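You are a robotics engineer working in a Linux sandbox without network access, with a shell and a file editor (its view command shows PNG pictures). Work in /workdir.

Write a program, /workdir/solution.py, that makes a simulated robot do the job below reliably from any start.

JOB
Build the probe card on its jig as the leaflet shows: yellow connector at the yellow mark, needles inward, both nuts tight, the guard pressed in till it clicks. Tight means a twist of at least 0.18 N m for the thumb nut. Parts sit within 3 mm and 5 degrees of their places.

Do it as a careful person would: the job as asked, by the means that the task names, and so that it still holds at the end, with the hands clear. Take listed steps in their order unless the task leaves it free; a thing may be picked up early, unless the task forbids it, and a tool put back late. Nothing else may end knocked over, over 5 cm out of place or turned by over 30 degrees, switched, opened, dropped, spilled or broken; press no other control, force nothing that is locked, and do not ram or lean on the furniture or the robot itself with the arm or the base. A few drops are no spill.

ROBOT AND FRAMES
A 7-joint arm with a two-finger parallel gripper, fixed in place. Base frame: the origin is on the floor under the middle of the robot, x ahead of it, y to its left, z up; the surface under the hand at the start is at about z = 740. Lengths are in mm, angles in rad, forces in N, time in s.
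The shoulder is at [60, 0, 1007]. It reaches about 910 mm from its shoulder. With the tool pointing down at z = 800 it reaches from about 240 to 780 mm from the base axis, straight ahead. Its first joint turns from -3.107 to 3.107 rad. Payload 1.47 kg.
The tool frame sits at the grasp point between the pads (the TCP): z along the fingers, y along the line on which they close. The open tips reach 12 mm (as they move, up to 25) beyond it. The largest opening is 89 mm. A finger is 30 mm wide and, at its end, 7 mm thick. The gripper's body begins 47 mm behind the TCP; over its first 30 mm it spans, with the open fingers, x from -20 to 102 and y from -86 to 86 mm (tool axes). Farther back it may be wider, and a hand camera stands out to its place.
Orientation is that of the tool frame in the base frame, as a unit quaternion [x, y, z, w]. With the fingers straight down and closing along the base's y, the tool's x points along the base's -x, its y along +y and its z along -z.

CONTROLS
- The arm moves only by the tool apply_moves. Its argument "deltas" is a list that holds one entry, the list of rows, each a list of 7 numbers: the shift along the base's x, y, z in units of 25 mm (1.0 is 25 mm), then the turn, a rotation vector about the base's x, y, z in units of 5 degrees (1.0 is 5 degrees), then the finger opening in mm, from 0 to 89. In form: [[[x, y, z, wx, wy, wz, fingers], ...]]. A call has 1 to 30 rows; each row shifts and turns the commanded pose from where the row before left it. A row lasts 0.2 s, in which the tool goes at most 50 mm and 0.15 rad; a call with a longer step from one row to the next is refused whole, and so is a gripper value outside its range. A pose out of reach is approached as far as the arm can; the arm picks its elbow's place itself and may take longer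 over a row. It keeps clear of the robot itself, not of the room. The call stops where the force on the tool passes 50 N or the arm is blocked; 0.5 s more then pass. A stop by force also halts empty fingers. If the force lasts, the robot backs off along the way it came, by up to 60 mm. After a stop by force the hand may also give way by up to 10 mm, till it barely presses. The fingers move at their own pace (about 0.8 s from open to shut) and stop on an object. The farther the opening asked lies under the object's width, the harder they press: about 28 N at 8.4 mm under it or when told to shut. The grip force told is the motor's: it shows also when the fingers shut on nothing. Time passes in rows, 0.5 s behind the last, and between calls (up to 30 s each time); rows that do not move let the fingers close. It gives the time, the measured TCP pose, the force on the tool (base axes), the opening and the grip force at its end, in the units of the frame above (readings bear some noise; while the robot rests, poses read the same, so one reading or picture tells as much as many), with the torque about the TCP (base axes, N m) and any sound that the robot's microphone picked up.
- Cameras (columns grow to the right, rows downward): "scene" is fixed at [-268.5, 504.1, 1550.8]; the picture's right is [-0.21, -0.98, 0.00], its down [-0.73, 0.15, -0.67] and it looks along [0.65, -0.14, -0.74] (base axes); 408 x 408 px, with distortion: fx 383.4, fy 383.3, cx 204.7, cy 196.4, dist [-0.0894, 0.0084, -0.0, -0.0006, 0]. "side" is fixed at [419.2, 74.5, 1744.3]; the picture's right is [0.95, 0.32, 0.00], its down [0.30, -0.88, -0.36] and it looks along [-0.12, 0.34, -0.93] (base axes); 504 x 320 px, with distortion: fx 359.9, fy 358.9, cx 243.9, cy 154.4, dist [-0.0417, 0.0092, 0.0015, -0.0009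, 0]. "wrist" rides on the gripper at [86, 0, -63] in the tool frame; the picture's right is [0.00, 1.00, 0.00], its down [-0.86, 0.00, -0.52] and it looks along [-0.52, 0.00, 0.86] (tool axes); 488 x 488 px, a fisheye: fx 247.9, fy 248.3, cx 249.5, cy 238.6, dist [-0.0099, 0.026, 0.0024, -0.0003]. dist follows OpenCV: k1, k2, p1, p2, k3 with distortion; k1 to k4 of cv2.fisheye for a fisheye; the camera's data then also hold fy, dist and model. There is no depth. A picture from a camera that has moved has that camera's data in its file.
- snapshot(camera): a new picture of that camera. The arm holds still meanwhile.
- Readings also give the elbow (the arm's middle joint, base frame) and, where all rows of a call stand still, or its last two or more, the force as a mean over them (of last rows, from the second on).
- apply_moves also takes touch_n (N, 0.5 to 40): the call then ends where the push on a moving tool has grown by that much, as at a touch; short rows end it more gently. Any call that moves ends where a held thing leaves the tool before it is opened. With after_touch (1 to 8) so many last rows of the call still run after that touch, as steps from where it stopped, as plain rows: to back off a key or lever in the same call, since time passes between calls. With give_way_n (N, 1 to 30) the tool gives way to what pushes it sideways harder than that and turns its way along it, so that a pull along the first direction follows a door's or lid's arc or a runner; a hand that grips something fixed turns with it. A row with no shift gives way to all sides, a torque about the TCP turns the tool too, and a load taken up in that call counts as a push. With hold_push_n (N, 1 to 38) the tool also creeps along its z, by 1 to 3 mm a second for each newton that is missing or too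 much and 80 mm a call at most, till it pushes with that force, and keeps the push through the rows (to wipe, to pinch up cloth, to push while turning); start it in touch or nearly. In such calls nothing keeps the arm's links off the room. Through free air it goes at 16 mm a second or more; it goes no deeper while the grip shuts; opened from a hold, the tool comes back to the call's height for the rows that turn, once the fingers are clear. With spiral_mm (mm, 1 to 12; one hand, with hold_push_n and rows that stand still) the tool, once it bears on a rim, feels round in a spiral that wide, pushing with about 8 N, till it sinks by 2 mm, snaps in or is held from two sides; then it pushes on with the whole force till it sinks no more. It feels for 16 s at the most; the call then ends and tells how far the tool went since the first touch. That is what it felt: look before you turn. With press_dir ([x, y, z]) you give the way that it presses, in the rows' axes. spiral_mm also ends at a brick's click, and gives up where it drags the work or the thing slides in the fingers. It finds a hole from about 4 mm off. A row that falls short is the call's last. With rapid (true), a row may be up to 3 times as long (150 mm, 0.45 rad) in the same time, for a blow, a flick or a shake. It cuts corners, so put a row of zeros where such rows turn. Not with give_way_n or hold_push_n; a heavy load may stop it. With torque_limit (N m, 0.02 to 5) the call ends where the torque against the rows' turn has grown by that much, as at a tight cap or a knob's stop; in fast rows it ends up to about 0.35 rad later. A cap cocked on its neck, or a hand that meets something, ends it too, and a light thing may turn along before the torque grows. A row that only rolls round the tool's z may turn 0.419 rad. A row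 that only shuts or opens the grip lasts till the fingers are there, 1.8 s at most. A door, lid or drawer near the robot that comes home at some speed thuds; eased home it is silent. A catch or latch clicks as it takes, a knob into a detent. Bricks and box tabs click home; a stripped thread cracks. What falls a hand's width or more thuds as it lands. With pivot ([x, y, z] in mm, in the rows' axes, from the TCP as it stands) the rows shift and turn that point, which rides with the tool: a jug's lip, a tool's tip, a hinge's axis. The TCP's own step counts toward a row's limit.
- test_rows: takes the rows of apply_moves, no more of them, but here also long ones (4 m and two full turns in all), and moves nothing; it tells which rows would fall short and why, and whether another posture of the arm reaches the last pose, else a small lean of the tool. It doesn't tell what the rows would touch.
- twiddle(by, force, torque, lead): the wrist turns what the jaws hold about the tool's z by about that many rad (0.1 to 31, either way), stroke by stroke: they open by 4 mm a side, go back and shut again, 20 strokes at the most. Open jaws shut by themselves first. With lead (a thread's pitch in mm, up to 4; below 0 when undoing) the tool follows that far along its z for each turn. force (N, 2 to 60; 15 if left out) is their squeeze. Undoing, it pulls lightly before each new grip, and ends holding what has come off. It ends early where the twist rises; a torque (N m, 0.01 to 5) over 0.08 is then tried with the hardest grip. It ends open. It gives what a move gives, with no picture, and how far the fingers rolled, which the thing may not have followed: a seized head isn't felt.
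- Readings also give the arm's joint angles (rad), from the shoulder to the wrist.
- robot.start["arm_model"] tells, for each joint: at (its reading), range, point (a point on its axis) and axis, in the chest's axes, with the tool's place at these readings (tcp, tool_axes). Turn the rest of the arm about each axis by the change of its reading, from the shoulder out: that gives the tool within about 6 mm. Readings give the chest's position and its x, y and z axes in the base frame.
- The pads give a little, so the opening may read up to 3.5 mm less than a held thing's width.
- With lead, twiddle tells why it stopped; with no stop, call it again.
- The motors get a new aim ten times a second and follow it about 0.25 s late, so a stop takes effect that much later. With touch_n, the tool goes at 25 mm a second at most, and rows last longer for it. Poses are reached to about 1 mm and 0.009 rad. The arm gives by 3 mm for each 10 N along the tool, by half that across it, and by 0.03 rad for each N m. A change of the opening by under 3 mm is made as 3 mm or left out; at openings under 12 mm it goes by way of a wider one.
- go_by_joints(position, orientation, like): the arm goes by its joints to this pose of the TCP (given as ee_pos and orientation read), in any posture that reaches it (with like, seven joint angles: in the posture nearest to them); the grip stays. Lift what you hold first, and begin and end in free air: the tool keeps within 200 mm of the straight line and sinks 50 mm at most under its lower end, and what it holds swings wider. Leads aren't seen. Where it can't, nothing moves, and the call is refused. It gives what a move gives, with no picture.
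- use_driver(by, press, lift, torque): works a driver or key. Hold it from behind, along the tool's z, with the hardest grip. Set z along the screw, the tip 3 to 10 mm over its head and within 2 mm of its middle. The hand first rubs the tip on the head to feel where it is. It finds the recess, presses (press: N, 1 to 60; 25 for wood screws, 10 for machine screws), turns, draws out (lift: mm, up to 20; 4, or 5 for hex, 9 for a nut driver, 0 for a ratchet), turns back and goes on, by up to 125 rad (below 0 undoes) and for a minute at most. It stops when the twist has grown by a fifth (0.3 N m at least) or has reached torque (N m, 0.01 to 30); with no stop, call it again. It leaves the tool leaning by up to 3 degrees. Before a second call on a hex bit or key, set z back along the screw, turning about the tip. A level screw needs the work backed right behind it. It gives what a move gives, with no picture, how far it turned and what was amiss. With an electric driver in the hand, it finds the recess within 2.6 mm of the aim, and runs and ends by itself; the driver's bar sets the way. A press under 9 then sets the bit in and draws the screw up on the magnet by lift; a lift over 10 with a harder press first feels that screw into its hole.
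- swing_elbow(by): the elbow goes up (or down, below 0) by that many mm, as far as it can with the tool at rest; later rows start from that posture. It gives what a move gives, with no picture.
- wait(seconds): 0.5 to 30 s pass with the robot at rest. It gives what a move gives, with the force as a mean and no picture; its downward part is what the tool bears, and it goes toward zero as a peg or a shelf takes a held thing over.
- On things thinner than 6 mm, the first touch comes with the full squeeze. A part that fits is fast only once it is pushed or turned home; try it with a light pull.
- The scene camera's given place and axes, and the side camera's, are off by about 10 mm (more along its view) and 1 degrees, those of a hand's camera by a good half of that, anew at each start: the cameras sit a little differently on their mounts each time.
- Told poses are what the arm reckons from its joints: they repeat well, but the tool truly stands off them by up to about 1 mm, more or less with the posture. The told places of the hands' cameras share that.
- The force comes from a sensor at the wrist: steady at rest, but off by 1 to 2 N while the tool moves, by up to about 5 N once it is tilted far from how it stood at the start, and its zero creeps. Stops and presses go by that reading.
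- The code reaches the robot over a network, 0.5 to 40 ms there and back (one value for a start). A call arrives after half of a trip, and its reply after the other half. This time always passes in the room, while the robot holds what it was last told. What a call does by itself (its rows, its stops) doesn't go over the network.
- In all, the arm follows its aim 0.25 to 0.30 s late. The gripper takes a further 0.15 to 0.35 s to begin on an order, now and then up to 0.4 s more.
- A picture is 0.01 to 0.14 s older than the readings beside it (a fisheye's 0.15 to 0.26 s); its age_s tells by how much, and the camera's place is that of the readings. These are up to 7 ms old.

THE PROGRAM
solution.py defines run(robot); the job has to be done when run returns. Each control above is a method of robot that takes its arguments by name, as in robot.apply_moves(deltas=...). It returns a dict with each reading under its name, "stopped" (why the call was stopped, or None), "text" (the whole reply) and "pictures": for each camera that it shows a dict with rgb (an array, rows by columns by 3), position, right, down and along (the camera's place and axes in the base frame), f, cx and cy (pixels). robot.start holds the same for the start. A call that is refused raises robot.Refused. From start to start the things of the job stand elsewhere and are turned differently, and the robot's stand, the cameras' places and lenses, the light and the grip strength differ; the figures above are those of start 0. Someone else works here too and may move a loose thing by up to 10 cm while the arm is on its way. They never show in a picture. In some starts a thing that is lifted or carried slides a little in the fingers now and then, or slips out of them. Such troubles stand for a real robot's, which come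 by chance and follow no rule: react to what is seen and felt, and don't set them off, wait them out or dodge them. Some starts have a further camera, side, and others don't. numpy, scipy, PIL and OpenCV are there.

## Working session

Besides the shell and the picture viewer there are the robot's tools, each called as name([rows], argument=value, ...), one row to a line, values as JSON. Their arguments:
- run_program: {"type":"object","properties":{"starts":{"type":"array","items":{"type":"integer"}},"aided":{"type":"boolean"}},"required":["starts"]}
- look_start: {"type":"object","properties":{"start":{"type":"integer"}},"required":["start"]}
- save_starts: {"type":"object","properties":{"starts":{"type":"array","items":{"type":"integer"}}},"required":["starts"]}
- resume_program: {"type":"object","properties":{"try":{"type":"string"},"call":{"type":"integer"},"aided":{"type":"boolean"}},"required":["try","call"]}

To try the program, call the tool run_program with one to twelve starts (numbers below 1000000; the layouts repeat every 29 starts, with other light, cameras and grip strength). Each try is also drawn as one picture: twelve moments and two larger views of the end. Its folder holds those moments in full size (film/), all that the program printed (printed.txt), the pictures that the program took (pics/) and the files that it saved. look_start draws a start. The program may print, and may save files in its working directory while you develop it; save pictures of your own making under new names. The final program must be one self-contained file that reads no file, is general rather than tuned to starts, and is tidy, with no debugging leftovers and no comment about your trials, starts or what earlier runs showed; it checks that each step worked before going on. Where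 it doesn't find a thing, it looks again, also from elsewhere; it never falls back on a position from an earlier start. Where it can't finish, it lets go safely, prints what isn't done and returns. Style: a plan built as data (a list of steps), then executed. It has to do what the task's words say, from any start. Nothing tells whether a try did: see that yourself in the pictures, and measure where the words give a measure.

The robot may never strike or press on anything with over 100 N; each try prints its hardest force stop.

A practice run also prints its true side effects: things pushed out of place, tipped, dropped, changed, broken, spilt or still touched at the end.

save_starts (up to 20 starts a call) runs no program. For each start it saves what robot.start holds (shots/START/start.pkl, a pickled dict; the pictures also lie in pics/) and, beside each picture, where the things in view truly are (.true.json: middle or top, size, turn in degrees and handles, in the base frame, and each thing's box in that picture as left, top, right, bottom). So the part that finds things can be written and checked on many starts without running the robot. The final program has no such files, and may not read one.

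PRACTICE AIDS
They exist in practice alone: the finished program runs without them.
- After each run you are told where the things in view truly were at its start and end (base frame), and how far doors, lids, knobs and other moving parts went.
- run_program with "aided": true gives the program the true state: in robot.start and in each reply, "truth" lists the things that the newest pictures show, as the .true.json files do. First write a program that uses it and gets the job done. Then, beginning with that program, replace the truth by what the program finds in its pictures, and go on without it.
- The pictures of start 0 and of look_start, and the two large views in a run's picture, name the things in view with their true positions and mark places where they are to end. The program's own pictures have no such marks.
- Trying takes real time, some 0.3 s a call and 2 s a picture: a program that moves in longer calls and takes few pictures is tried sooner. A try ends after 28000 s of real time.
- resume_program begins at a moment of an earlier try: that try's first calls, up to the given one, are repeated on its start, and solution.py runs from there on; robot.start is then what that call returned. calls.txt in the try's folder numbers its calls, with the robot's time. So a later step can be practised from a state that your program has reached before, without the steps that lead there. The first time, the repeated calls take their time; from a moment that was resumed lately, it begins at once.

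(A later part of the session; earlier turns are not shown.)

```bash
cd /workdir && cat src/d_job.py
```

```text
# ---------------------------------------------------------------- the plan

SPARE = 11.0        # how much wider than a part the fingers open for it


@dataclass(eq=False)
class Rest:
    """A way in which a part comes to lie, such that the fingers can close on it along the y axis."""
    pose: np.ndarray
    width: float
    turn: float = 0.0   # about that axis, that takes it toward upright
    looks: Kind = None  # its model, if it looks different there


@dataclass(eq=False)
class Hold:
    """The ways to hold a kind of part."""
    grips: list         # pairs of a cost and a tool pose in the upright part's frame
    width: float        # what the fingers read when they hold it
    slack: tuple        # how far it may sit off its expected place in the fingers
    core: tuple = ()    # the bounds of the region that the fingers may pinch when it has fallen
    rests: tuple = (Rest(pose(), 0),)


def grips(spots, lowest, pitches):
    """Grips at the spots (cost, x, y, heading) that keep the tips above `lowest`."""
    return [(cost + abs(pitch) / 10,
             tool(x, y, lowest + 15 * abs(np.sin(np.radians(pitch))), heading, pitch) @ pose(z=-finger_length(0)))
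            for cost, x, y, heading in spots for pitch in pitches]


def pinches(kind, rest):
    """Yields the ways to pinch a part at rest: a cost, the tips' pose from the core's middle, and a turn.

    Those that cannot set it down turned toward upright cost more: they only take it to where the hand has room.
    """
    bounds = np.array(HOLDS[kind].core)
    centred = rest.pose @ pose(*-bounds.mean(axis=0))
    core = apply(centred, list(product(*np.linspace(*bounds, 9).T)))
    floors = {turn: apply(pose(pitch=turn) @ centred, kind.edges[:, 0])[:, 2].min() for turn in (0, rest.turn)}

    def overhang(tips, turn):
        """How much nearer to the table the tips come than they should, with the part turned so."""
        return max(0, floors[turn] + 1.2 - apply(pose(pitch=turn) @ tips, [(-15.5, 0, 0), (15.5, 0, 0)])[:, 2].min())

    for way, pitch, shift, depth in product((1, -1), (-65, -15, 0, 12, 25), range(-20, 21, 2), range(-4, 13, 2)):
        tips = tool(0, 0, 0, 90 - 90 * way, pitch) @ pose(x=shift, z=depth)
        x, _, z = apply(inv(tips), core).T
        bite = np.mean(np.clip((15.5 - abs(x)) / 3, 0, 1) * np.clip(-z / 2, 0, 1))
        if bite > 0.06 and not overhang(tips, 0):
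            cost = 1 / bite + abs(shift) / 12 + abs(pitch) / 15
            yield cost + 20, tips, 0
            if rest.turn and -66 < pitch - way * rest.turn < 26 and overhang(tips, rest.turn) < 5:
                yield cost + 1.5 * overhang(tips, rest.turn), tips, rest.turn


SNUG, LOOSE = (0.8, 3, 0.4, 0.3), (2, 3, 2, 2)
ALL_ROUND = [(0, 0, 0, heading) for heading in range(0, 360, 15)]
PROBE_HOLD = Hold(grips([(0, 0, 0, 0), (0, 0, 0, 180)], 7.5, (0, -6, 6, -12, 12)), 10, SNUG,
                  core=((-14, -4, 1), (14, 4, 17)),
                  rests=(Rest(pose(), 10), Rest(pose(roll=90), 18, 90), Rest(pose(roll=-90), 18, 90),
                         Rest(pose(roll=180), 10, 90), Rest(pose(yaw=180, pitch=90), 10, 90)))
HOLDS = {
    BOARD: Hold(grips([(abs(skew) / 15, x, 0, side + skew) for x in (-80, 80) for side in (90, -90)
                       for skew in range(-45, 46, 15)], 5, (0, -6, -12, -18, -24, 6, 12)), 14.5, LOOSE),
    RING: Hold(grips([(0, *apply(pose(yaw=half + angle), (40.8, 0, 0))[:2], half + angle + side)
                      for half in (0, 180) for angle in range(45, 136, 15) for side in (90, -90)],
                     1.5, (0, -6, -12, -18, -24, 6, 12)), 22.5, LOOSE),
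    GUARD: Hold(grips(ALL_ROUND, 14, (0,)), 17, SNUG, core=((0, 0, 8), (0, 0, 12)),
                rests=(Rest(pose(), 74), Rest(pose(pitch=-153), 74, 90), Rest(pose(pitch=180), 74, 90))),
    NUT: Hold(grips(ALL_ROUND, 5.5, (0,)), 25.5, SNUG, core=((0, 0, 6), (0, 0, 14.3)),
              rests=(Rest(pose(), 25.5), Rest(pose(pitch=180), 25.5, 90), Rest(pose(pitch=-43), 25.5, 43),
                     Rest(pose(pitch=-90), 25.5, 90, NUT_ON_RIM))),
    RED_PROBE: PROBE_HOLD,
    WHITE_PROBE: PROBE_HOLD,
}


@dataclass(eq=False)
class Step:
    title: str
    kind: Kind
    base: Kind          # the part in whose frame the seat is given
    seat: np.ndarray
    entry: float        # the height over the seat at which the part meets its guides
    push: float         # the most that is needed to slide it down them
    finish: str = "let_go"
    stop: float = 0.0   # the height over the seat at which it stops before it is finished


PLAN = [
    Step("board onto the studs", BOARD, JIG, pose(z=14), entry=38.3, push=10),
    *[Step(f"red probe {n}", RED_PROBE, BOARD, at, entry=5, push=4) for n, at in enumerate(RED_POCKETS, 1)],
    *[Step(f"white probe {n}", WHITE_PROBE, BOARD, at, entry=5, push=4) for n, at in enumerate(WHITE_POCKETS, 1)],
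    Step("clamp ring onto the studs", RING, BOARD, pose(z=21), entry=17.3, push=8),
    *[Step(f"thumb nut {n}", NUT, BOARD, at @ pose(z=29.2), entry=9.1, push=6, finish="tighten", stop=6.1)
      for n, at in enumerate(STUDS, 1)],
    Step("guard into the ring", GUARD, RING, pose(z=2.3), entry=6.5, push=5, finish="press", stop=0.9),
]
ATTEMPTS = 9


# ---------------------------------------------------------------- doing it

def transfer(thing, source, target):
    source.remove(thing)
    target.append(thing)


class Job:
    def __init__(self, robot):
        self.robot, self.arm = robot, Arm(robot)
        self.fixed = []         # the jig, the leaflet and the parts fitted so far
        self.loose = []         # the parts that are known to lie ready
        self.unseen = []        # the parts that have to be looked for, each where it was last
        self.part = None        # the one among them that was last taken
        self.held = None        # that part while it is in the fingers, posed in the tool frame
        self.taken_at = None    # the tool pose in which it was taken
        self.misses = []        # the tool poses in which the fingers failed to get a part
        self.spots = []         # places on the mat
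        self.done = {}          # the part fitted in each step so far

    @property
    def to_do(self):
        return [step for step in PLAN if step not in self.done]

    def placed(self, kind):
        return next(thing for thing in self.fixed if thing.kind is kind)

    def seat_of(self, step):
        return self.placed(step.base).pose @ step.seat

    def besides(self, thing=None):
        return [other for other in self.fixed + self.loose if other is not thing]

    def obstacles(self, thing=None):
        """Points on the edges of the things other than this one, and on the surfaces round it."""
        others = self.besides(thing)
        around = [surface(thing.middle, others, 40 + int(thing.kind.radius))] if thing else []
        return np.concatenate([other.points for other in others] + around)

    def carried(self):
        return Thing(self.held.kind, self.arm.pose @ self.held.pose)

    def over_jig(self, x, y, height, angle):
        return twisted(apply(self.placed(JIG).pose, (x, y, height)), angle)

    # ------------------------------------------------------------ finding things

    def likely_jigs(self):
        """Yields what looks like the jig from where the arm stands, then from places round it."""
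        view = View(self.robot.start["pictures"]["wrist"], self.arm.mount, [Thing(hand(89), self.arm.pose)])
        first = azimuth(self.arm.pose)
        for swing in (0, -35, 35, -70, 70, -15, 15, None):
            for place in view.patches(JIG, 14):
                jig = search(view, JIG, pose(*place[:2], TABLE), (), NEAR_TABLE)
                x, y, z = jig.pose[:3, 3]
                if jig.support > 0.8 and abs(z - TABLE) < 25 and norm((x, y) - SHOULDER[:2]) < 780:
                    yield Thing(JIG, pose(x, y, TABLE, bearing(jig.pose[:, 0])))
            if swing is not None:
                with suppress(self.robot.Refused):
                    self.arm.unfold(twisted(SHOULDER + apply(pose(yaw=first + swing), (480, 0, 0)), 100))
                self.arm.move(opening=20, rest=4)
                view = self.arm.look()

    def calibrate(self):
        """Finds the hand camera's true mount and the jig's exact place from views all round the jig."""
        jig, views, sightings = self.placed(JIG), [], []
        rough, marks = jig.pose, JIG.edges[::20, 0]
        self.arm.unfold(self.over_jig(0, -60, 220, 135))
        for x, y, height, angle in ((0, -60, 220, 135), (30, -10, 110, 135), (25, -10, 150, 45),
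                                    (-25, -25, 110, -45), (-30, -10, 150, -135)):
            self.arm.travel(self.over_jig(x, y, height, angle), opening=20)
            views.append(self.arm.look())
            seen = search(views[-1], JIG, jig.pose, (), NEAR_TABLE, turns=(-3, 0, 3))
            if seen.support < 0.75:
                if not sightings or len(views) - len(sightings) > 1:
                    raise Setback("the jig does not show where it was expected")
                continue
            shown = views[-1].shows(views[-1].project(apply(seen.pose, marks)))
            sightings.append((views[-1], marks[shown], views[-1].project(apply(seen.pose, marks[shown]))))

            def misfit(change):
                return np.concatenate([
                    view.project(apply(rough @ nudge(change[6:]), points), view.told @ nudge(change)) - pixels
                    for view, points, pixels in sightings]).ravel() / 2

            change = solve(misfit, np.zeros(12), (8, 8, 8, 0.7, 0.7, 0.7, 30, 30, 0.01, 0.03, 0.03, 5), 50)
            self.arm.mount, jig.pose = nudge(change), rough @ nudge(change[6:])
        for view in views:
            view.pose = view.told @ self.arm.mount
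        return views

    def find_jig(self):
        for jig in self.likely_jigs():
            self.fixed = [jig]
            try:
                return self.calibrate()
            except (Setback, self.robot.Refused):
                self.arm.move(at_least(self.arm.aim, TABLE + 220))
        raise Setback("the jig was not found")

    def find_leaflet(self, views):
        jig = self.placed(JIG)
        found = [search(view, LEAFLET, jig.pose @ pose(x, 190), [jig], (40, 0.2, 0.7, 10), range(-24, 25, 4))
                 for view in views for x in (-150, -50, 50)]
        leaflet = max(found, key=lambda thing: thing.support)
        if leaflet.support > 0.5:
            self.fixed.append(leaflet)

    def survey(self, angles):
        """Looks over the mat from three places, with the camera turned each of the given ways."""
        views = []
        for angle, way in zip(angles, (1, -1)):
            for x in (210, 0, -210):
                self.arm.travel(self.over_jig(way * x, -70, 180, angle), opening=20)
                views.append(self.arm.look())
        return views

    def take_stock(self, views, kinds, least):
        """Finds the unseen parts that stand on the mat; each has to show in two of the views."""
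        to_jig = inv(self.placed(JIG).pose)
        for kind in kinds:
            wanted, known, found = [thing for thing in self.unseen if thing.kind is kind], self.besides(), []
            hints = [(view, place) for view in views if wanted for place in view.patches(kind, len(wanted) + 3)]
            for view, place in sorted(hints, key=lambda hint: norm(hint[0].pose[:3, 3] - hint[1])):
                good = [thing for thing in found if thing.support > 0.75]
                if len(good) >= len(wanted) or hidden(place, view.pose[:3, 3], known + good):
                    continue
                thing = search(view, kind, pose(*place[:2], TABLE), known)
                if (thing.support > 0.5 and abs(apply(to_jig, thing.middle)[0]) < 420
                        and surface(thing.middle, known)[0, 2] < TABLE + 1):
                    found.append(backed(views, thing, known, 2))
            for thing in sorted(found, key=lambda thing: -thing.support):
                if wanted and thing.support > least and all(apart(thing.pose, other.pose) > 25 for other in self.loose):
                    self.unseen.remove(wanted.pop())
                    self.loose.append(thing)

    def look_round(self, place, height):
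        """Looks at the place from three sides, with the TCP that far over it."""
        above, points, views = np.r_[place[:2], max(TRAVEL, place[2] + height)], self.obstacles(), []
        for angle in (110, 0, -110):
            frames = [twisted(above, angle + swing) for swing in (0, 25, -25, 50, -50)]
            self.arm.travel(min(frames, key=lambda frame: round(self.strain(frame, points, 20), 0)), opening=20)
            views.append(self.arm.look())
        return views

    def examine(self, kind, place):
        """Finds out from close views how a part lies at the place."""
        others, views = self.besides(), self.look_round(place, 65 + kind.patch)
        places, found = strays(views, kind, others, place, 2 * kind.patch + 10)[:1], []
        for place, rest in product(places + [place] * (kind.large or not places), HOLDS[kind].rests):
            model = rest.looks or kind
            start = Thing(model, pose(*place) @ rest.pose @ pose(*-model.middle))
            drop = start.elevation + TABLE - surface(place, others)[0, 2]
            for view, lower in product(views, (drop,) if -8 < drop < 7 else (drop, min(3, start.elevation))):
                seen = search(view, model, raised(start.pose, -lower), others, ANY_WAY if kind.large else ON_TABLE)
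                found.append(backed(views, fit(views, seen, others, ANY_WAY, (8, 5, 3, 2)), others, 3))
        best = max(found, key=lambda thing: 25 * thing.support + (tilt(thing.pose) < 10) + min(0, thing.elevation + 2))
        if best.elevation < 3:
            best.pose = raised(best.pose, -best.elevation)
        return best

    # ------------------------------------------------------------ picking up

    def strain(self, frame, points, *openings):
        """The cost of a tool pose: near the arm's limits, with the hand near the points, or tried in vain before."""
        reach = max(stretch(frame), stretch(at_least(frame, TRAVEL)))
        least, most = (0, 172) if tilt(frame) > 135 else (SIDEWAYS - 20, SIDEWAYS + 25)
        if reach > FULL_STRETCH or tilt(frame) < 110 or not least <= abs(twist(frame)) <= most:
            return np.inf
        local = apply(inv(frame), points[norm(points - frame[:3, 3], axis=1) < 220])
        near = local[np.abs(local).max(axis=1) < 80]
        fingers = min(solid.distance(apply(inv(solid.frame), near)).min(initial=99)
                      for opening in openings for solid in hand(opening).solids[:-1])
        housing = CAMERA_HOUSING.distance(local).min(initial=99)
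        room = min(fingers, housing)
        return (max(0, reach - FULL_STRETCH + 8) / 4 + (abs(twist(frame)) / 150) ** 8
                + max(0, 3 - fingers) + max(0, 20 - housing) / 5 + (25 - 10 * room) * (room < 0.3)
< truncated lines 280-328 >
...0, 0, 100)))
        places = [pose(*(thing.middle + share * (spot - thing.middle))[:2], TABLE, bearing(thing.pose[:, 0]) + yaw)
                  for spot, share, yaw in product(self.spots, (0.06, 0.15, 0.4, 1), range(0, 360, 30))]
        free = [(place, gap) for place in places if (gap := room.distance(apply(inv(place), points)).min()) > 12]

        def drawback(place, gap):
            return (max(0, 40 - gap) / 10 + apart(thing.pose, place) / 200
                    + self.choose_grip(thing, thing.pose, place, 30)[0] + self.choose_grip(thing, place, seat)[0])

        place, _ = min(free[::1 + len(free) // 50], key=lambda option: drawback(*option), default=(seat, 0))
        place = place @ self.take(thing, place, 30)
        self.set_down(place @ inv(self.held.pose))
        thing.pose = place
        transfer(thing, self.unseen, self.loose)

    def pick(self, step):
        """Takes the loose part that is handiest for the step, or most in its way. Returns the turn of its seat."""
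        seat = self.seat_of(step)
        costs = {thing: self.choose_grip(thing, thing.pose, seat)[0] - 10 * thing.support - thing.elevation
                 - 50 * (apart(thing.pose, seat) < 20) for thing in self.loose if thing.kind is step.kind}
        if not costs:
            raise Setback(f"no {step.kind.name} lies ready")
        thing = min(costs, key=costs.get)
        if costs[thing] == np.inf:
            self.shift(thing, seat)
        return self.take(thing, seat)

    # ------------------------------------------------------------ putting in

    def carry(self, goal):
        """Takes the held part to the goal, as low as the things beneath allow. A large one is turned in the open."""
        arm, stops = self.arm, [self.arm.aim, goal]
        if self.held.kind.large and abs(twist(goal) - twist(arm.aim)) > 20:
            x = np.clip(apply(inv(self.placed(JIG).pose), arm.pose[:3, 3])[0], -80, 80)
            stops[1:1] = [self.over_jig(x, -110, 50, twist(frame)) for frame in stops]
        frames = [frame for pair in zip(stops, stops[1:]) for frame in route(*pair, 17)]

        def cells(points):
            return tuple(np.clip(points[:, :2] // 5 + 200, 0, 399).astype(int).T)

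        relief, points = np.full((400, 400), TABLE + 18), self.obstacles()
        np.maximum.at(relief, cells(points), points[:, 2])
        relief = maximum_filter(relief, 5) + 10 + 0.1 * self.held.kind.radius
        load = np.r_[self.held.points, hand(arm.reply["width"]).edges[:, 0], CAMERA_HOUSING.edges(5)[:, 0]]
        needs = [frame[2, 3] + np.max(relief[cells(apply(frame, load))] - apply(frame, load)[:, 2])
                 for frame in frames]
        frames = [raised(frame, min(max(needs[:n + 2]), max(needs[max(n - 1, 0):])) - frame[2, 3])
                  for n, frame in enumerate(frames)]
        arm.follow(frames[0], *frames, frames[-1], goal, step=18)

    def seat_in(self, view, step, part):
        """Where the view shows the step's seat."""
        base = self.placed(step.base)
        seen = fit([view], base, [part, *self.besides(base)], IN_PLACE)
        return (seen if seen.support > 0.5 else base).pose @ step.seat

    def sight(self, step):
        """Measures, in one picture, the seat and the part in the fingers, which may have slid down."""
        view, part = self.arm.look(), self.carried()
        fits = [fit([view], Thing(part.kind, raised(part.pose, -slide)), self.besides(), HOLDS[part.kind].slack,
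                    (7, 4, 2.5, 1.5)) for slide in (0, 4, 8)]
        if part.kind.large and max(thing.support for thing in fits) < 0.5:
            fits.append(search(view, part.kind, part.pose, self.besides(), ANY_WAY, range(-16, 17, 4)))
        part = max(fits, key=lambda thing: thing.support + 0.05 * (thing is fits[0]))
        if part.support < 0.2 or not self.arm.holding:
            raise Setback(f"the {step.kind.name} does not show in the fingers")
        self.held.pose = inv(self.arm.pose) @ part.pose
        if tilt(part.pose) > 8:
            raise Setback(f"the {step.kind.name} hangs askew")
        return self.seat_in(view, step, part)

    @staticmethod
    def sits(part, seat, above=0.0):
        error = difference(part.kind.turned_like(seat, part.pose), part.pose)
        return norm(error[:2]) < 2.2 and error[2] < above + 1.5 and norm(error[3:]) < 4

    def insert(self, step, turn):
        """Lines the held part up over its seat and lowers it in, feeling round for the way if it bears on a rim."""
        arm = self.arm
        if self.sits(self.carried(), self.seat_of(step), step.stop):
            return
        self.carry(raised(self.seat_of(step) @ turn @ inv(self.held.pose), step.entry + 7))
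        for _ in range(6):
            goal = self.sight(step) @ turn @ inv(self.held.pose)
            error, hover = difference(arm.pose, goal), raised(goal, step.entry + 5)
            if norm(error[:2]) > 2.5 or norm(error[3:]) > 1.5:
                arm.move(at_least(arm.aim, hover[2, 3]), hover, step=6, rest=3)
                continue
            arm.move(raised(goal, step.entry + 2.5), step=6)
            arm.move(raised(goal, -3), step=2, touch_n=step.push)
            arm.move(rest=2)
            if arm.pose[2, 3] > goal[2, 3] + step.stop + 0.8:
                arm.move(rest=3, hold_push_n=8, spiral_mm=2.5)
            if arm.pose[2, 3] < goal[2, 3] + step.stop + 2.2:
                return
            arm.move(at_least(arm.aim, hover[2, 3]), step=6, rest=3)
        raise Setback(f"the {step.kind.name} does not go into its place")

    def let_go(self, width=0.0):
        self.part.pose, self.held = self.carried().pose, None
        if self.arm.reply["finger_force"] > 5:
            self.arm.grip(max(width, self.arm.reply["width"]) + SPARE)

    def tighten(self):
        """Turns the held nut till the twist rises to well over what counts as tight."""
        for torque in (0.26,) * 6 + (0.21,) * 3:
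            reply = self.arm.note(self.robot.twiddle(by=30, force=15, torque=torque, lead=1.0))
            self.arm.opening = reply["width"]
            if "torque asked for" in (reply["stopped"] or ""):
                return self.let_go()
        raise Setback("the thumb nut does not get tight")

    def press(self):
        """Pushes the held part down, harder each time, till it is heard to click."""
        for push in (15, 22, 30, 36):
            self.arm.move(raised(self.arm.aim, -push), step=2, touch_n=push)
            self.arm.move(rest=2)
            if "snap" in self.arm.heard or "click" in self.arm.heard:
                return self.let_go()
        raise Setback(f"the {self.held.kind.name} does not click")

    def check(self, step):
        """Backs off and makes sure that the part just let go of sits in its place."""
        self.arm.travel(at_least(self.arm.aim, TRAVEL + (40 if step.kind.large else 0)))
        view, part = self.arm.look(), self.part
        seat = self.seat_in(view, step, part)
        seen = fit([view], Thing(step.kind, step.kind.turned_like(seat, part.pose)), self.besides(), IN_PLACE)
        if seen.support < 0.5 or not self.sits(seen, seat):
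            seen = self.examine(step.kind, part.middle)
            if seen.support < 0.5 or not self.sits(seen, self.seat_of(step)):
                raise Setback(f"the {step.kind.name} is not seen in its place")
        part.pose, self.done[step], self.arm.heard = seen.pose, part, ""
        transfer(part, self.unseen, self.fixed)

    # ------------------------------------------------------------ putting things right

    def set_down(self, goal):
        """Carries the held part toward the goal, lowers it till it bears and lets go of it."""
        with suppress(Setback):
            if self.arm.holding:
                self.carry(raised(goal, 10))
        if self.arm.holding:
            self.arm.move(raised(self.arm.aim, -80), step=3, touch_n=3)
        self.let_go()

    def withdraw(self, height):
        """Puts a part that is still in the fingers back where it was taken, and lifts the hand."""
        if self.held:
            self.set_down(self.taken_at)
        self.arm.move(at_least(self.arm.aim, height))

    def lies_ready(self, thing):
        """Whether the part is about upright, with room for one of its usual grips."""
        hold, points = HOLDS[thing.kind], self.obstacles(thing)
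        costs = [self.strain(thing.pose @ grip, points, hold.width + SPARE) for _, grip in hold.grips]
        return not hold.core or tilt(thing.pose) < 35 and (min(costs) < 12 or min(costs) == np.inf)

    def ways_up(self, thing):
        """Yields, for a fallen part: a cost, a tool pose, the part's width, and the tool's lean once it is turned."""
        hold, on_table = HOLDS[thing.kind], thing.elevation < 3
        centre = apply(thing.pose, np.mean(hold.core, axis=0))
        for rest in hold.rests:
            frames = [frame @ inv(rest.pose) for frame in thing.kind.alike(thing.pose, 15)]
            frames = [frame for frame in frames if tilt(frame) < 48]
            for frame, (cost, tips, turn) in product(frames, pinches(thing.kind, rest) if frames else ()):
                yaw, slope, roll = Rotation.from_matrix(frame[:3, :3]).as_euler("ZYX", degrees=True)
                goal = pose(*centre, yaw, slope, roll * (abs(roll) > 10)) @ tips @ pose(z=-finger_length(rest.width))
                if not turn or on_table and tilt(frame) < 12:
                    yield cost + (abs(slope) + 2 * abs(roll)) / 10, goal, rest.width, pose(pitch=turn) @ tips

    def turn_over(self, thing):
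        """Lifts a fallen part in the best of these ways and sets it down in the open."""
        points, best = self.obstacles(thing), (np.inf,)
        for cost, goal, width, leaving in sorted(self.ways_up(thing), key=lambda way: way[0]):
            for spare in (SPARE, 5) if cost < best[0] else ():
                total = cost + (SPARE - spare) / 2 + self.strain(goal, points, width + spare, width - 6)
                best = min(best, (total, goal, width, spare, leaving), key=lambda way: way[0])
        if best[0] == np.inf:
            raise Setback(f"the fallen {thing.kind.name} cannot be taken")
        _, goal, width, spare, leaving = best
        self.arm.travel(at_least(raised(goal, 35), TRAVEL), opening=width + spare)
        self.grasp(thing, goal, width, leeway=5)
        points = self.obstacles()

        def resting(spot, angle):
            frame = twisted(spot, angle) @ inv(tool(0, 0, 0, bearing(-leaving[:, 0]))) @ leaving
            frame = pose(*spot - apply(frame, self.held.middle)) @ frame
            return raised(frame, -Thing(thing.kind, frame @ self.held.pose).elevation)

        def drawback(frame):
            room, reach = norm(points[:, :2] - frame[:2, 3], axis=1).min(), norm(frame[:2, 3] - SHOULDER[:2])
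            return max(0, 130 - room) / 10 + abs(reach - 500) / 40 + self.strain(frame, points, width + SPARE)

        self.set_down(min(starmap(resting, product(self.spots, (SIDEWAYS, -SIDEWAYS))), key=drawback))

    def retrieve(self, missing, views):
        """Looks for an unseen part and stands it up in the open unless it lies ready."""
        kind = missing.kind
        for place in [missing.middle] * kind.large + strays(views, kind, self.besides(), missing.middle, 400):
            for _ in range(6):
                seen = self.examine(kind, place)
                if seen.support < 0.5 or any(norm(seen.middle - other.middle) < 8
                                             for other in self.besides() if other.kind is kind):
                    break
                missing.pose, missing.support = seen.pose, seen.support
                if self.lies_ready(missing):
                    return transfer(missing, self.unseen, self.loose)
                self.turn_over(missing)
                place = missing.middle

    def review_probes(self, ring):
        """Takes back the step of each probe that a falling part has upset, once the ring is out of the way."""
        board = self.placed(BOARD)
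        if norm(ring.points - board.middle, axis=1).min() < 70:
            self.shift(ring, board.pose)
        views = self.look_round(board.middle, 95)
        for step, part in list(self.done.items()):
            if part is not board and backed(views, part, self.besides(part), 3).support < 0.55:
                del self.done[step]
                transfer(part, self.fixed, self.unseen)
                self.retrieve(part, views)

    def recover(self, kind, attempt):
        """Empties the hand, looks over the mat afresh and retrieves the parts of the kind that do not lie ready."""
        self.withdraw(TRAVEL)
        self.arm.untangle()
        views = self.survey(((60, -60), (100, -20), (20, -100))[attempt % 3])
        for thing in list(self.loose):
            if backed(views, thing, self.besides(thing), 2).support < 0.45:
                transfer(thing, self.loose, self.unseen)
        self.take_stock(views, [other for other in HOLDS if other.large or other is not kind], 0.8)
        for missing in [thing for thing in self.unseen if thing.kind.large or thing.kind is kind]:
            self.retrieve(missing, views)
        ring = next((thing for thing in self.loose if thing.kind is RING), None)
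        if ring and len(self.done) > 1:
            self.review_probes(ring)

    # ------------------------------------------------------------ the whole

    def prepare(self):
        views = self.find_jig()
        self.find_leaflet(views[:1] + views[-1:])
        self.unseen = [Thing(step.kind, self.placed(JIG).pose @ pose(y=-100)) for step in PLAN]
        self.take_stock(self.survey((-60, 60)) + views, HOLDS, CONFIRMED)
        self.spots = [(first.middle + second.middle) / 2
                      for n, first in enumerate(self.loose) for second in self.loose[n:]]

    def do(self, step):
        self.insert(step, self.pick(step))
        getattr(self, step.finish)()
        self.check(step)

    def execute(self):
        """Does the first step that is not done till none is left, and puts things right after each setback."""
        setbacks, in_order = Counter(), True
        while self.to_do:
            step = self.to_do[0]
            try:
                if in_order:
                    self.do(step)
                else:
                    self.recover(step.kind, setbacks[step])
                in_order = True
            except (Setback, self.robot.Refused) as setback:
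                print(f"{step.title}: {setback}")
                setbacks[step] += 1
                in_order = False
            if setbacks[step] == ATTEMPTS:
                raise Setback(f"given up after {ATTEMPTS} attempts")


def run(robot):
    job = Job(robot)
    try:
        job.prepare()
        job.execute()
    except (Setback, robot.Refused) as setback:
        print(f"Stopped: {setback}. Not done: {', '.join(step.title for step in job.to_do)}.")
    with suppress(Setback, robot.Refused):
        job.withdraw(TABLE + 200)
```

```bash
cd /workdir && sed -n 275,332p src/d_job.py; cat src/c_arm.py
```

```text
                      for opening in openings for solid in hand(opening).solids[:-1])
        housing = CAMERA_HOUSING.distance(local).min(initial=99)
        room = min(fingers, housing)
        return (max(0, reach - FULL_STRETCH + 8) / 4 + (abs(twist(frame)) / 150) ** 8
                + max(0, 3 - fingers) + max(0, 20 - housing) / 5 + (25 - 10 * room) * (room < 0.3)
                + 8 * sum(norm(frame - miss) < 4 for miss in self.misses))

    def choose_grip(self, thing, start, seat, steepest=13):
        """The cheapest way to take the thing from the start to the seat: cost, grip and the turn of the seat."""
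        hold, points, options = HOLDS[thing.kind], self.obstacles(thing), []
        for cost, grip in hold.grips:
            if 180 - tilt(grip) < steepest:
                cost += self.strain(start @ grip, points, hold.width + SPARE)
                options += [(cost + self.strain(turned @ grip, points, hold.width + SPARE), grip, inv(seat) @ turned)
                            for turned in thing.kind.alike(seat, 30) if cost < np.inf]
        return min(options, key=lambda option: option[0], default=(np.inf, None, None))

    def grasp(self, thing, goal, width, leeway=2.5):
        """Comes down over the thing, to within the leeway of the goal, and shuts the fingers on it."""
        arm, up = self.arm, (0, 0, 1) - goal[2, 1] * goal[:3, 1]
        self.misses.append(goal)
        arm.move(pose(*22 * up) @ goal)
        if arm.move(goal, step=5, touch_n=5) and arm.pose[2, 3] > goal[2, 3] + leeway:
            raise Setback(f"the fingers met something over the {thing.kind.name}")
        found = arm.grip(0)
        self.part, self.held, self.taken_at = thing, Thing(thing.kind, inv(arm.pose) @ thing.pose), arm.pose
        if abs(found - width) > 3.5:
            self.let_go(width)
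            raise Setback(f"the fingers closed to {found:.0f} mm on the {thing.kind.name}")
        self.misses.pop()

    def take(self, thing, seat, steepest=13):
        """Takes the loose thing, after a close look, in a way that suits the seat. Returns the turn of the seat."""
        kind, width = thing.kind, HOLDS[thing.kind].width
        transfer(thing, self.loose, self.unseen)
        for _ in range(3):
            cost, grip, turn = self.choose_grip(thing, thing.pose, seat, steepest)
            if cost == np.inf:
                raise Setback(f"the {kind.name} cannot be reached")
            self.arm.travel(at_least(raised(thing.pose @ grip, 35), TRAVEL - 10), opening=width + SPARE)
            seen = search(self.arm.look(), kind, thing.pose, self.fixed)
            if seen.support < CONFIRMED:
                raise Setback(f"the {kind.name} is not where it was seen")
            before, thing.pose = thing.pose, kind.turned_like(seen.pose, thing.pose)
            change = difference(before, thing.pose)
            if norm(change[:3]) < 8 and norm(change[3:]) < 12:
                break
        self.grasp(thing, thing.pose @ grip, width)
        return turn

    def shift(self, thing, seat):
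        """Moves a thing to a free place on the mat from which one grip takes it to its seat."""
        points, outline = np.concatenate([other.points for other in self.besides(thing)]), thing.kind.edges[:, 0]
        room = block(UNKNOWN, *zip(outline.min(axis=0) - (0, 0, 50), outline.max(axis=0) + (0, 0, 100)))
        places = [pose(*(thing.middle + share * (spot - thing.middle))[:2], TABLE, bearing(thing.pose[:, 0]) + yaw)
                  for spot, share, yaw in product(self.spots, (0.06, 0.15, 0.4, 1), range(0, 360, 30))]
        free = [(place, gap) for place in places if (gap := room.distance(apply(inv(place), points)).min()) > 12]

# ---------------------------------------------------------------- the arm

SHOULDER = np.array([60.0, 0.0, 1007.0])
FULL_STRETCH = 646.0        # of the arm, from the shoulder to the wrist
TRAVEL = TABLE + 95         # the TCP's height on the way
SIDEWAYS = 85               # the twist at which the tool can lean steeply without flipping the wrist
FELL_SHORT = "it fell short"


def tool(x, y, z, heading, pitch=0.0):
    """A pose with the fingers down and the camera looking along `heading`."""
    return pose(x, y, z, heading, 180 - pitch)


def azimuth(frame):
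    return bearing(frame[:3, 3] - SHOULDER)


def lean(frame):
    """The change that tilts an upright tool to the direction of this one."""
    axis = np.cross((0, 0, -1), frame[:3, 2])
    return np.r_[0, 0, 0, np.degrees(axis) / np.sinc(np.arcsin(min(1, norm(axis))) / np.pi)]


def twist(frame):
    """About the angle of the last joint that a tool pose needs."""
    return wrap(azimuth(frame) - bearing((nudge(-lean(frame)) @ frame)[:, 0]))


def twisted(place, angle, leaning=np.zeros(6)):
    """The tool pose at `place` with this twist and lean."""
    return pose(*place) @ nudge(leaning) @ tool(0, 0, 0, bearing(place - SHOULDER) - angle - 180)


def stretch(frame):
    """How far the arm has to reach for a tool pose."""
    wrist = apply(inv(frame), SHOULDER) + (0, 0, 247)
    return np.hypot(wrist[2], norm(wrist[:2]) - 76)


def at_least(frame, height):
    return raised(frame, max(0.0, height - frame[2, 3]))


def route(start, goal, step):
    """Tool poses a row apart from start to goal, turning the way that keeps the last joint within its range."""
    ends = [np.r_[frame[:3, 3], twist(frame), lean(frame)] for frame in (start, goal)]
    count = 1
    while True:
        frames = [twisted(way[:3], way[3], way[4:]) for way in np.linspace(*ends, count + 1)]
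        steps = np.array([difference(*pair) for pair in zip(frames, frames[1:])])
        excess = max(norm(steps[:, :3], axis=1).max() / step, norm(steps[:, 3:], axis=1).max() / min(8, step / 3))
        if excess <= 1:
            return frames
        count = int(np.ceil(count * excess))


class Arm:
    """Turns goals for the tool into rows, and keeps the latest readings."""

    def __init__(self, robot):
        self.robot = robot
        self.mount = np.eye(4)      # where the hand camera truly sits, relative to its told place
        self.opening = robot.start["width"]
        self.heard = ""
        self.note(robot.start)

    def note(self, reply, aim=None):
        """Takes in a reply; `aim` is the commanded pose if that is known."""
        self.reply = reply
        self.heard += str(reply.get("heard") or "")
        self.pose = pose(*reply["ee_pos"])
        self.pose[:3, :3] = Rotation.from_quat(reply["orientation"]).as_matrix()
        self.aim = self.pose if aim is None else aim
        return reply

    def move(self, *goals, step=30.0, opening=None, rest=0, **options):
        """Goes through the goals. Returns why the move stopped early, or None."""
        self.opening = self.opening if opening is None else opening
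        steps = []
        for goal in goals:
            frames = route(self.aim, goal, step)
            steps += [difference(*pair) for pair in zip(frames, frames[1:])]
            self.aim = goal
        rows = [[*change[:3] / 25, *change[3:] / 5, self.opening] for change in steps + [np.zeros(6)] * rest]
        for first in range(0, len(rows), 30):
            deltas = [np.array(rows[first:first + 30], float).tolist()]
            self.note(self.robot.apply_moves(deltas=deltas, **options), self.aim)
            if self.reply["stopped"]:
                self.aim = self.pose
                if "left the tool" in self.reply["stopped"]:
                    raise Setback("the part has slipped out of the fingers")
                return self.reply["stopped"]
        gap = difference(self.aim, self.pose)
        if options or norm(gap[:3]) > 3:
            self.aim = self.pose
        else:
            self.aim = pose(*0.4 * gap[:3]) @ self.aim @ nudge(np.r_[0, 0, 0, 0.3 * gap[3:] @ self.aim[:3, :3]])
        return FELL_SHORT if norm(gap[:3]) > 6 and not options else None

    def follow(self, *goals, **options):
        """Goes through the goals and comes to rest at the last."""
        stopped = self.move(*goals, rest=3, **options)
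        if stopped == FELL_SHORT:
            stopped = self.move(goals[-1], rest=3, **options)
        if stopped:
            raise Setback(f"the arm was stopped on its way ({stopped})")

    def travel(self, goal, **options):
        """Rises, crosses over and comes down to the goal."""
        corners = [at_least(frame, TRAVEL) for frame in (self.aim, goal) if frame[2, 3] < TRAVEL - 2]
        self.follow(*corners, goal, **options)

    def unfold(self, goal):
        """Goes by the joints to a goal in free air, with the elbow on top."""
        joints = np.radians([azimuth(goal), 0, 0, 105, 0, 70, twist(goal)])
        orientation = Rotation.from_matrix(goal[:3, :3]).as_quat()
        self.note(self.robot.go_by_joints(position=goal[:3, 3].tolist(), orientation=orientation.tolist(),
                                          like=joints.tolist()))

    def untangle(self):
        """Brings a wrist that has flipped back to its usual posture, high up and near the base."""
        joints = self.reply["joint angles"]
        if abs(joints[4]) > 1.1 or joints[5] < 0.1:
            goal = twisted(SHOULDER + apply(pose(yaw=azimuth(self.pose)), (420, 0, 0)), 0)
            self.move(at_least(self.aim, TABLE + 150), pose(*goal[:3, 3] - self.aim[:3, 3]) @ self.aim)
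            self.unfold(goal)

    def grip(self, opening):
        """Moves the fingers and returns the width at which they stop."""
        self.move(opening=opening, rest=2)
        return self.reply["width"]

    @property
    def holding(self):
        return self.reply["width"] > 3 and self.reply["finger_force"] > 5

    def look(self):
        picture = self.robot.snapshot(camera="wrist")["pictures"]["wrist"]
        return View(picture, self.mount, [Thing(hand(self.reply["width"]), self.pose)])
```

```bash
cd /workdir && cat src/a_shapes.py
```

```text
"""Builds the probe card on its jig: board, eight probes, clamp ring, two thumb nuts, guard.

Each part is modelled as a few coloured solids and is located by fitting the model's edges to
pictures of the hand camera, which is first calibrated on the jig.
Lengths are in mm, angles in degrees, forces in N; a pose is a 4 x 4 matrix.
"""
from collections import Counter
from contextlib import suppress
from dataclasses import dataclass
from functools import cached_property, lru_cache
from itertools import product, starmap

import cv2
import numpy as np
from numpy.linalg import inv, norm
from scipy.ndimage import gaussian_filter, gaussian_filter1d, maximum_filter
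from scipy.spatial.transform import Rotation

TABLE = 740.0


class Setback(Exception):
    """An attempt at a step has gone wrong."""


# ---------------------------------------------------------------- poses

def pose(x=0.0, y=0.0, z=0.0, yaw=0.0, pitch=0.0, roll=0.0):
    frame = np.eye(4)
    frame[:3, :3] = Rotation.from_euler("ZYX", [yaw, pitch, roll], degrees=True).as_matrix()
    frame[:3, 3] = x, y, z
    return frame


def nudge(change):
    """The pose given by a shift and a rotation vector."""
    frame = np.eye(4)
    frame[:3, :3] = cv2.Rodrigues(np.radians(change[3:6]))[0]
    frame[:3, 3] = change[:3]
    return frame


def moved(frame, change):
    """The pose after a shift and a turn about its origin, both given in base axes."""
    return pose(*frame[:3, 3]) @ nudge(change) @ pose(*-frame[:3, 3]) @ frame


def difference(start, end):
    """The shift and the rotation vector, in base axes, that lead from one pose to another."""
    turn = Rotation.from_matrix(end[:3, :3] @ start[:3, :3].T).as_rotvec(degrees=True)
    return np.r_[end[:3, 3] - start[:3, 3], turn]


def apply(frame, points):
    return np.asarray(points, float) @ frame[:3, :3].T + frame[:3, 3]


def raised(frame, height):
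    return pose(z=height) @ frame


def bearing(vector):
    return np.degrees(np.arctan2(vector[1], vector[0]))


def wrap(angle):
    return (angle + 180) % 360 - 180


def tilt(frame):
    return np.degrees(np.arccos(np.clip(frame[2, 2], -1, 1)))


def apart(first, second):
    """The distance of two poses, seen from above."""
    return norm(first[:2, 3] - second[:2, 3])


# ---------------------------------------------------------------- models of the parts

def tone(red, green, blue):
    """A colour as damped brightness, redness and yellowness, so that shading matters little."""
    return np.stack([(red + green + blue) / 6, red - green, (red + green) / 2 - blue], axis=-1)


MAT, GREY, SHADE = tone(58, 58, 64), tone(112, 111, 110), tone(66, 66, 70)
WHITE, BLACK, GREEN = tone(195, 195, 198), tone(25, 27, 28), tone(45, 95, 62)
RED, BLUE, ORANGE = tone(175, 48, 48), tone(35, 70, 160), tone(215, 110, 55)
YELLOW, BRASS, DULL_BRASS = tone(200, 175, 60), tone(170, 140, 60), tone(62, 56, 46)
DULL_BLUE, UNKNOWN = tone(24, 42, 90), np.full(3, np.nan)


@dataclass(eq=False)
class Solid:
    """A box, or a cylinder if it has a radius, with an optional bore along its z axis."""
    colour: np.ndarray
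    frame: np.ndarray
    bounds: np.ndarray
    radius: float = 0.0
    bore: float = 0.0

    def depth(self, origin, rays):
        """How far along each ray, given in the solid's frame, it is met (inf if not at all)."""
        def within(radius):
            square = rays[:, 0] ** 2 + rays[:, 1] ** 2
            middle = -(rays[:, :2] @ origin[:2]) / square
            half = middle ** 2 + (radius ** 2 - origin[:2] @ origin[:2]) / square
            half = np.sign(half) * np.sqrt(np.abs(half))
            return middle - half, middle + half

        rays = rays + 1e-9
        low, high = (self.bounds[:, 0] - origin) / rays, (self.bounds[:, 1] - origin) / rays
        enter, leave = np.minimum(low, high).max(1), np.maximum(low, high).min(1)
        if self.radius:
            near, far = within(self.radius)
            enter, leave = np.maximum(enter, near), np.minimum(leave, far)
        if self.bore:
            near, far = within(self.bore)
            enter = np.where((near < enter) & (enter < far), far, enter)
        return np.where((0 < enter) & (enter < leave), enter, np.inf)

    def distance(self, points):
        """How far the points, given in the solid's frame, lie outside its bounds (below 0 inside)."""
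        return np.maximum(self.bounds[:, 0] - points, points - self.bounds[:, 1]).max(axis=1)

    def edges(self, spacing):
        """Points along the edges, each paired with a point slightly farther along its edge."""
        (x0, x1), (y0, y1), (z0, z1) = self.bounds
        corners = [] if self.radius else [(x0, y0), (x1, y0), (x1, y1), (x0, y1)]
        lines = [((*corner, z0), (*corner, z1)) for corner in corners]
        pairs = []
        for z in (z0, z1) if z1 - z0 > 0.5 else (z1,):
            lines += [((*corners[i - 1], z), (*corners[i], z)) for i in range(len(corners))]
            for radius in filter(None, (self.radius, self.bore)):
                count = max(8, int(2 * np.pi * radius / spacing))
                angle = np.arange(count)[:, None] * 2 * np.pi / count + [0, 0.01]
                pairs.append(np.dstack([radius * np.cos(angle), radius * np.sin(angle), 0 * angle + z]))
        for start, end in np.array(lines):
            count = int(norm(end - start) / spacing)
            share = (np.arange(count)[:, None, None] + [[1.0], [1.01]]) / (count + 1)
            pairs.append(start + share * (end - start))
        return apply(self.frame, np.concatenate(pairs))


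def block(colour, x, y, z, at=pose(), bore=0.0):
    return Solid(colour, at, np.array([x, y, z], float), bore=bore)


def disc(colour, radius, z, at=pose(), bore=0.0):
    return Solid(colour, at, np.array([(-radius, radius), (-radius, radius), z], float), radius, bore)


@dataclass(eq=False)
class Kind:
    """A sort of part. Its origin lies in the middle of its underside."""
    name: str
    solids: list
    colour: np.ndarray = None   # of the patch by which it is first noticed
    patch: float = 0.0          # that patch's radius
    period: int = 360           # the turn after which it looks the same; 0 if it is round
    spacing: float = 2.0        # of the points along its edges

    @cached_property
    def edges(self):
        return np.concatenate([solid.edges(self.spacing) for solid in self.solids])

    @cached_property
    def radius(self):
        return norm(self.edges[:, 0, :2], axis=1).max()

    @cached_property
    def height(self):
        return self.edges[:, 0, 2].max()

    @property
    def large(self):
        return bool(self.radius > 60)

    @cached_property
    def middle(self):
        return np.array([0, 0, self.edges[:, 0, 2].mean()])

    def alike(self, frame, step=1):
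        """The poses in which it looks as it does in this one."""
        return [frame @ pose(yaw=turn) for turn in range(0, 360, self.period or step)]

    def turned_like(self, frame, other):
        return max(self.alike(frame), key=lambda turned: turned[:3, 0] @ other[:3, 0])


@dataclass(eq=False)
class Thing:
    kind: Kind
    pose: np.ndarray
    support: float = 0.0        # the share of its visible edges that the last fit confirmed

    @property
    def points(self):
        return apply(self.pose, self.kind.edges[:, 0])

    @property
    def middle(self):
        return apply(self.pose, self.kind.middle)

    @property
    def elevation(self):
        """The height of its lowest point over the table."""
        return self.points[:, 2].min() - TABLE


STUDS = [pose(yaw=yaw) @ pose(x=80) for yaw in (0, 180)]
POCKETS = [pose(yaw=22.5 + 45 * k) @ pose(x=43, z=3) for k in range(8)]
RED_POCKETS, WHITE_POCKETS = POCKETS[0::2], POCKETS[1::2]

JIG = Kind("jig", [
    block(SHADE, (-99.8, 99.8), (-72.9, 86.7), (0, 13.3)),
    block(GREY, (-99.8, 99.8), (-72.9, 86.7), (13.3, 13.7)),
    block(WHITE, (-10, 10), (-10, 10), (13.7, 16)),
    block(YELLOW, (-30.2, 30.2), (82, 86.6), (13.7, 14)),
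    *[disc(UNKNOWN, 3.5, (14, 52.3), at) for at in STUDS],
], WHITE, patch=10, spacing=4)

BOARD = Kind("board", [
    block(GREEN, (-92, 92), (-66, 80), (0, 3), bore=17.65),
    block(YELLOW, (-28, 28), (66, 78), (3, 19)),
    *[disc(DULL_BRASS, 7.25, (3, 20.6), at, bore=3.63) for at in STUDS],
    *[disc(BRASS, 7.25, (20.6, 21), at, bore=3.63) for at in STUDS],
    *[disc(RED, 4.45, (0, 0.1), at @ pose(x=22.7)) for at in RED_POCKETS],
    *[disc(WHITE, 4.45, (0, 0.1), at @ pose(x=22.7)) for at in WHITE_POCKETS],
    *[block(BLACK, x, y, (0, 5), at @ pose(yaw=yaw)) for at in POCKETS for yaw in (0, 180)
      for x, y in (((-17.6, 17.6), (5.6, 7.6)), ((15.6, 17.6), (-7.6, 7.6)))],
], GREEN, patch=70, spacing=5)

RED_PROBE, WHITE_PROBE = (Kind(name, [
    block(colour, (-15, 15), (-5, 5), (0, 18)),
    disc(BRASS, 1.8, (18, 18.1), pose(x=9)),
    block(BRASS, (-21.4, 0), (-0.6, 0.6), (-0.6, 0.6), pose(x=-15, z=12.7, pitch=-20.8)),
], colour, patch=10) for name, colour in (("red probe", RED), ("white probe", WHITE)))

RING = Kind("clamp ring", [
    *[disc(colour, 52, z, bore=32) for colour, z in ((DULL_BLUE, (0, 8.4)), (BLUE, (8.4, 8.8)))],
    *[block(colour, (-30, 11), (-11, 11), z, at, bore=3.6) for at in STUDS
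      for colour, z in ((DULL_BLUE, (0, 7.8)), (BLUE, (7.8, 8.2)))],
], BLUE, patch=55, period=180, spacing=3)

NUT = Kind("thumb nut", [
    disc(BRASS, 6.4, (0, 5.3)),
    disc(BRASS, 12.75, (5.25, 5.3)),
    disc(DULL_BRASS, 12.8, (5.3, 14.4)),
    disc(BRASS, 12.8, (14.4, 14.8)),
    *[disc(BLACK, 2.75, (-0.05, 14.85))] * 3,   # the bore counts threefold, as it tells which side is up
], BRASS, patch=13, period=0)

NUT_ON_RIM = Kind("thumb nut", [                # polished brass is bright only where it faces up
    disc(BRASS, 6.4, (0, 5.1)),
    disc(DULL_BRASS, 6.2, (-0.1, 0)),
    disc(BRASS, 12.9, (5.1, 14.9)),
    disc(DULL_BRASS, 12.7, (5, 15)),
], BRASS, patch=13, period=0)

GUARD = Kind("guard", [
    disc(ORANGE, 31.5, (0, 8)),
    disc(ORANGE, 37, (8.5, 11.5)),
    disc(ORANGE, 8.2, (11.5, 26)),
], ORANGE, patch=37, period=0, spacing=3)

LEAFLET = Kind("leaflet", [
    block(tone(150, 150, 150), (-215, 215), (low, low + 65), (-0.4, 0), pose(roll=55)) for low in range(0, 325, 65)
], patch=150, spacing=6)


def finger_length(opening):
    """How far the finger tips reach beyond the TCP."""
    return np.interp(opening, (35, 70, 89), (25, 21, 14))


@lru_cache
def hand(opening):
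    """The gripper in the tool frame: finger tips, fingers, finger links and body."""
    gap, tip = opening / 2, finger_length(opening)
    finger = (((-15.5, 15.5), (gap, gap + 7.5), (tip - 12, tip)),
              ((-15.5, 15.5), (gap, gap + 16), (tip - 32, tip - 12)),
              ((-19, 19), (gap, gap + 30), (-47, tip - 32)))
    return Kind("hand", [
        *[block(UNKNOWN, *bounds, pose(yaw=yaw)) for bounds in finger for yaw in (0, 180)],
        block(UNKNOWN, (-20, 54), (-86, 86), (-77, -47)),
    ])


CAMERA_HOUSING = block(UNKNOWN, (-45, 110), (-86, 86), (-130, -47))
```

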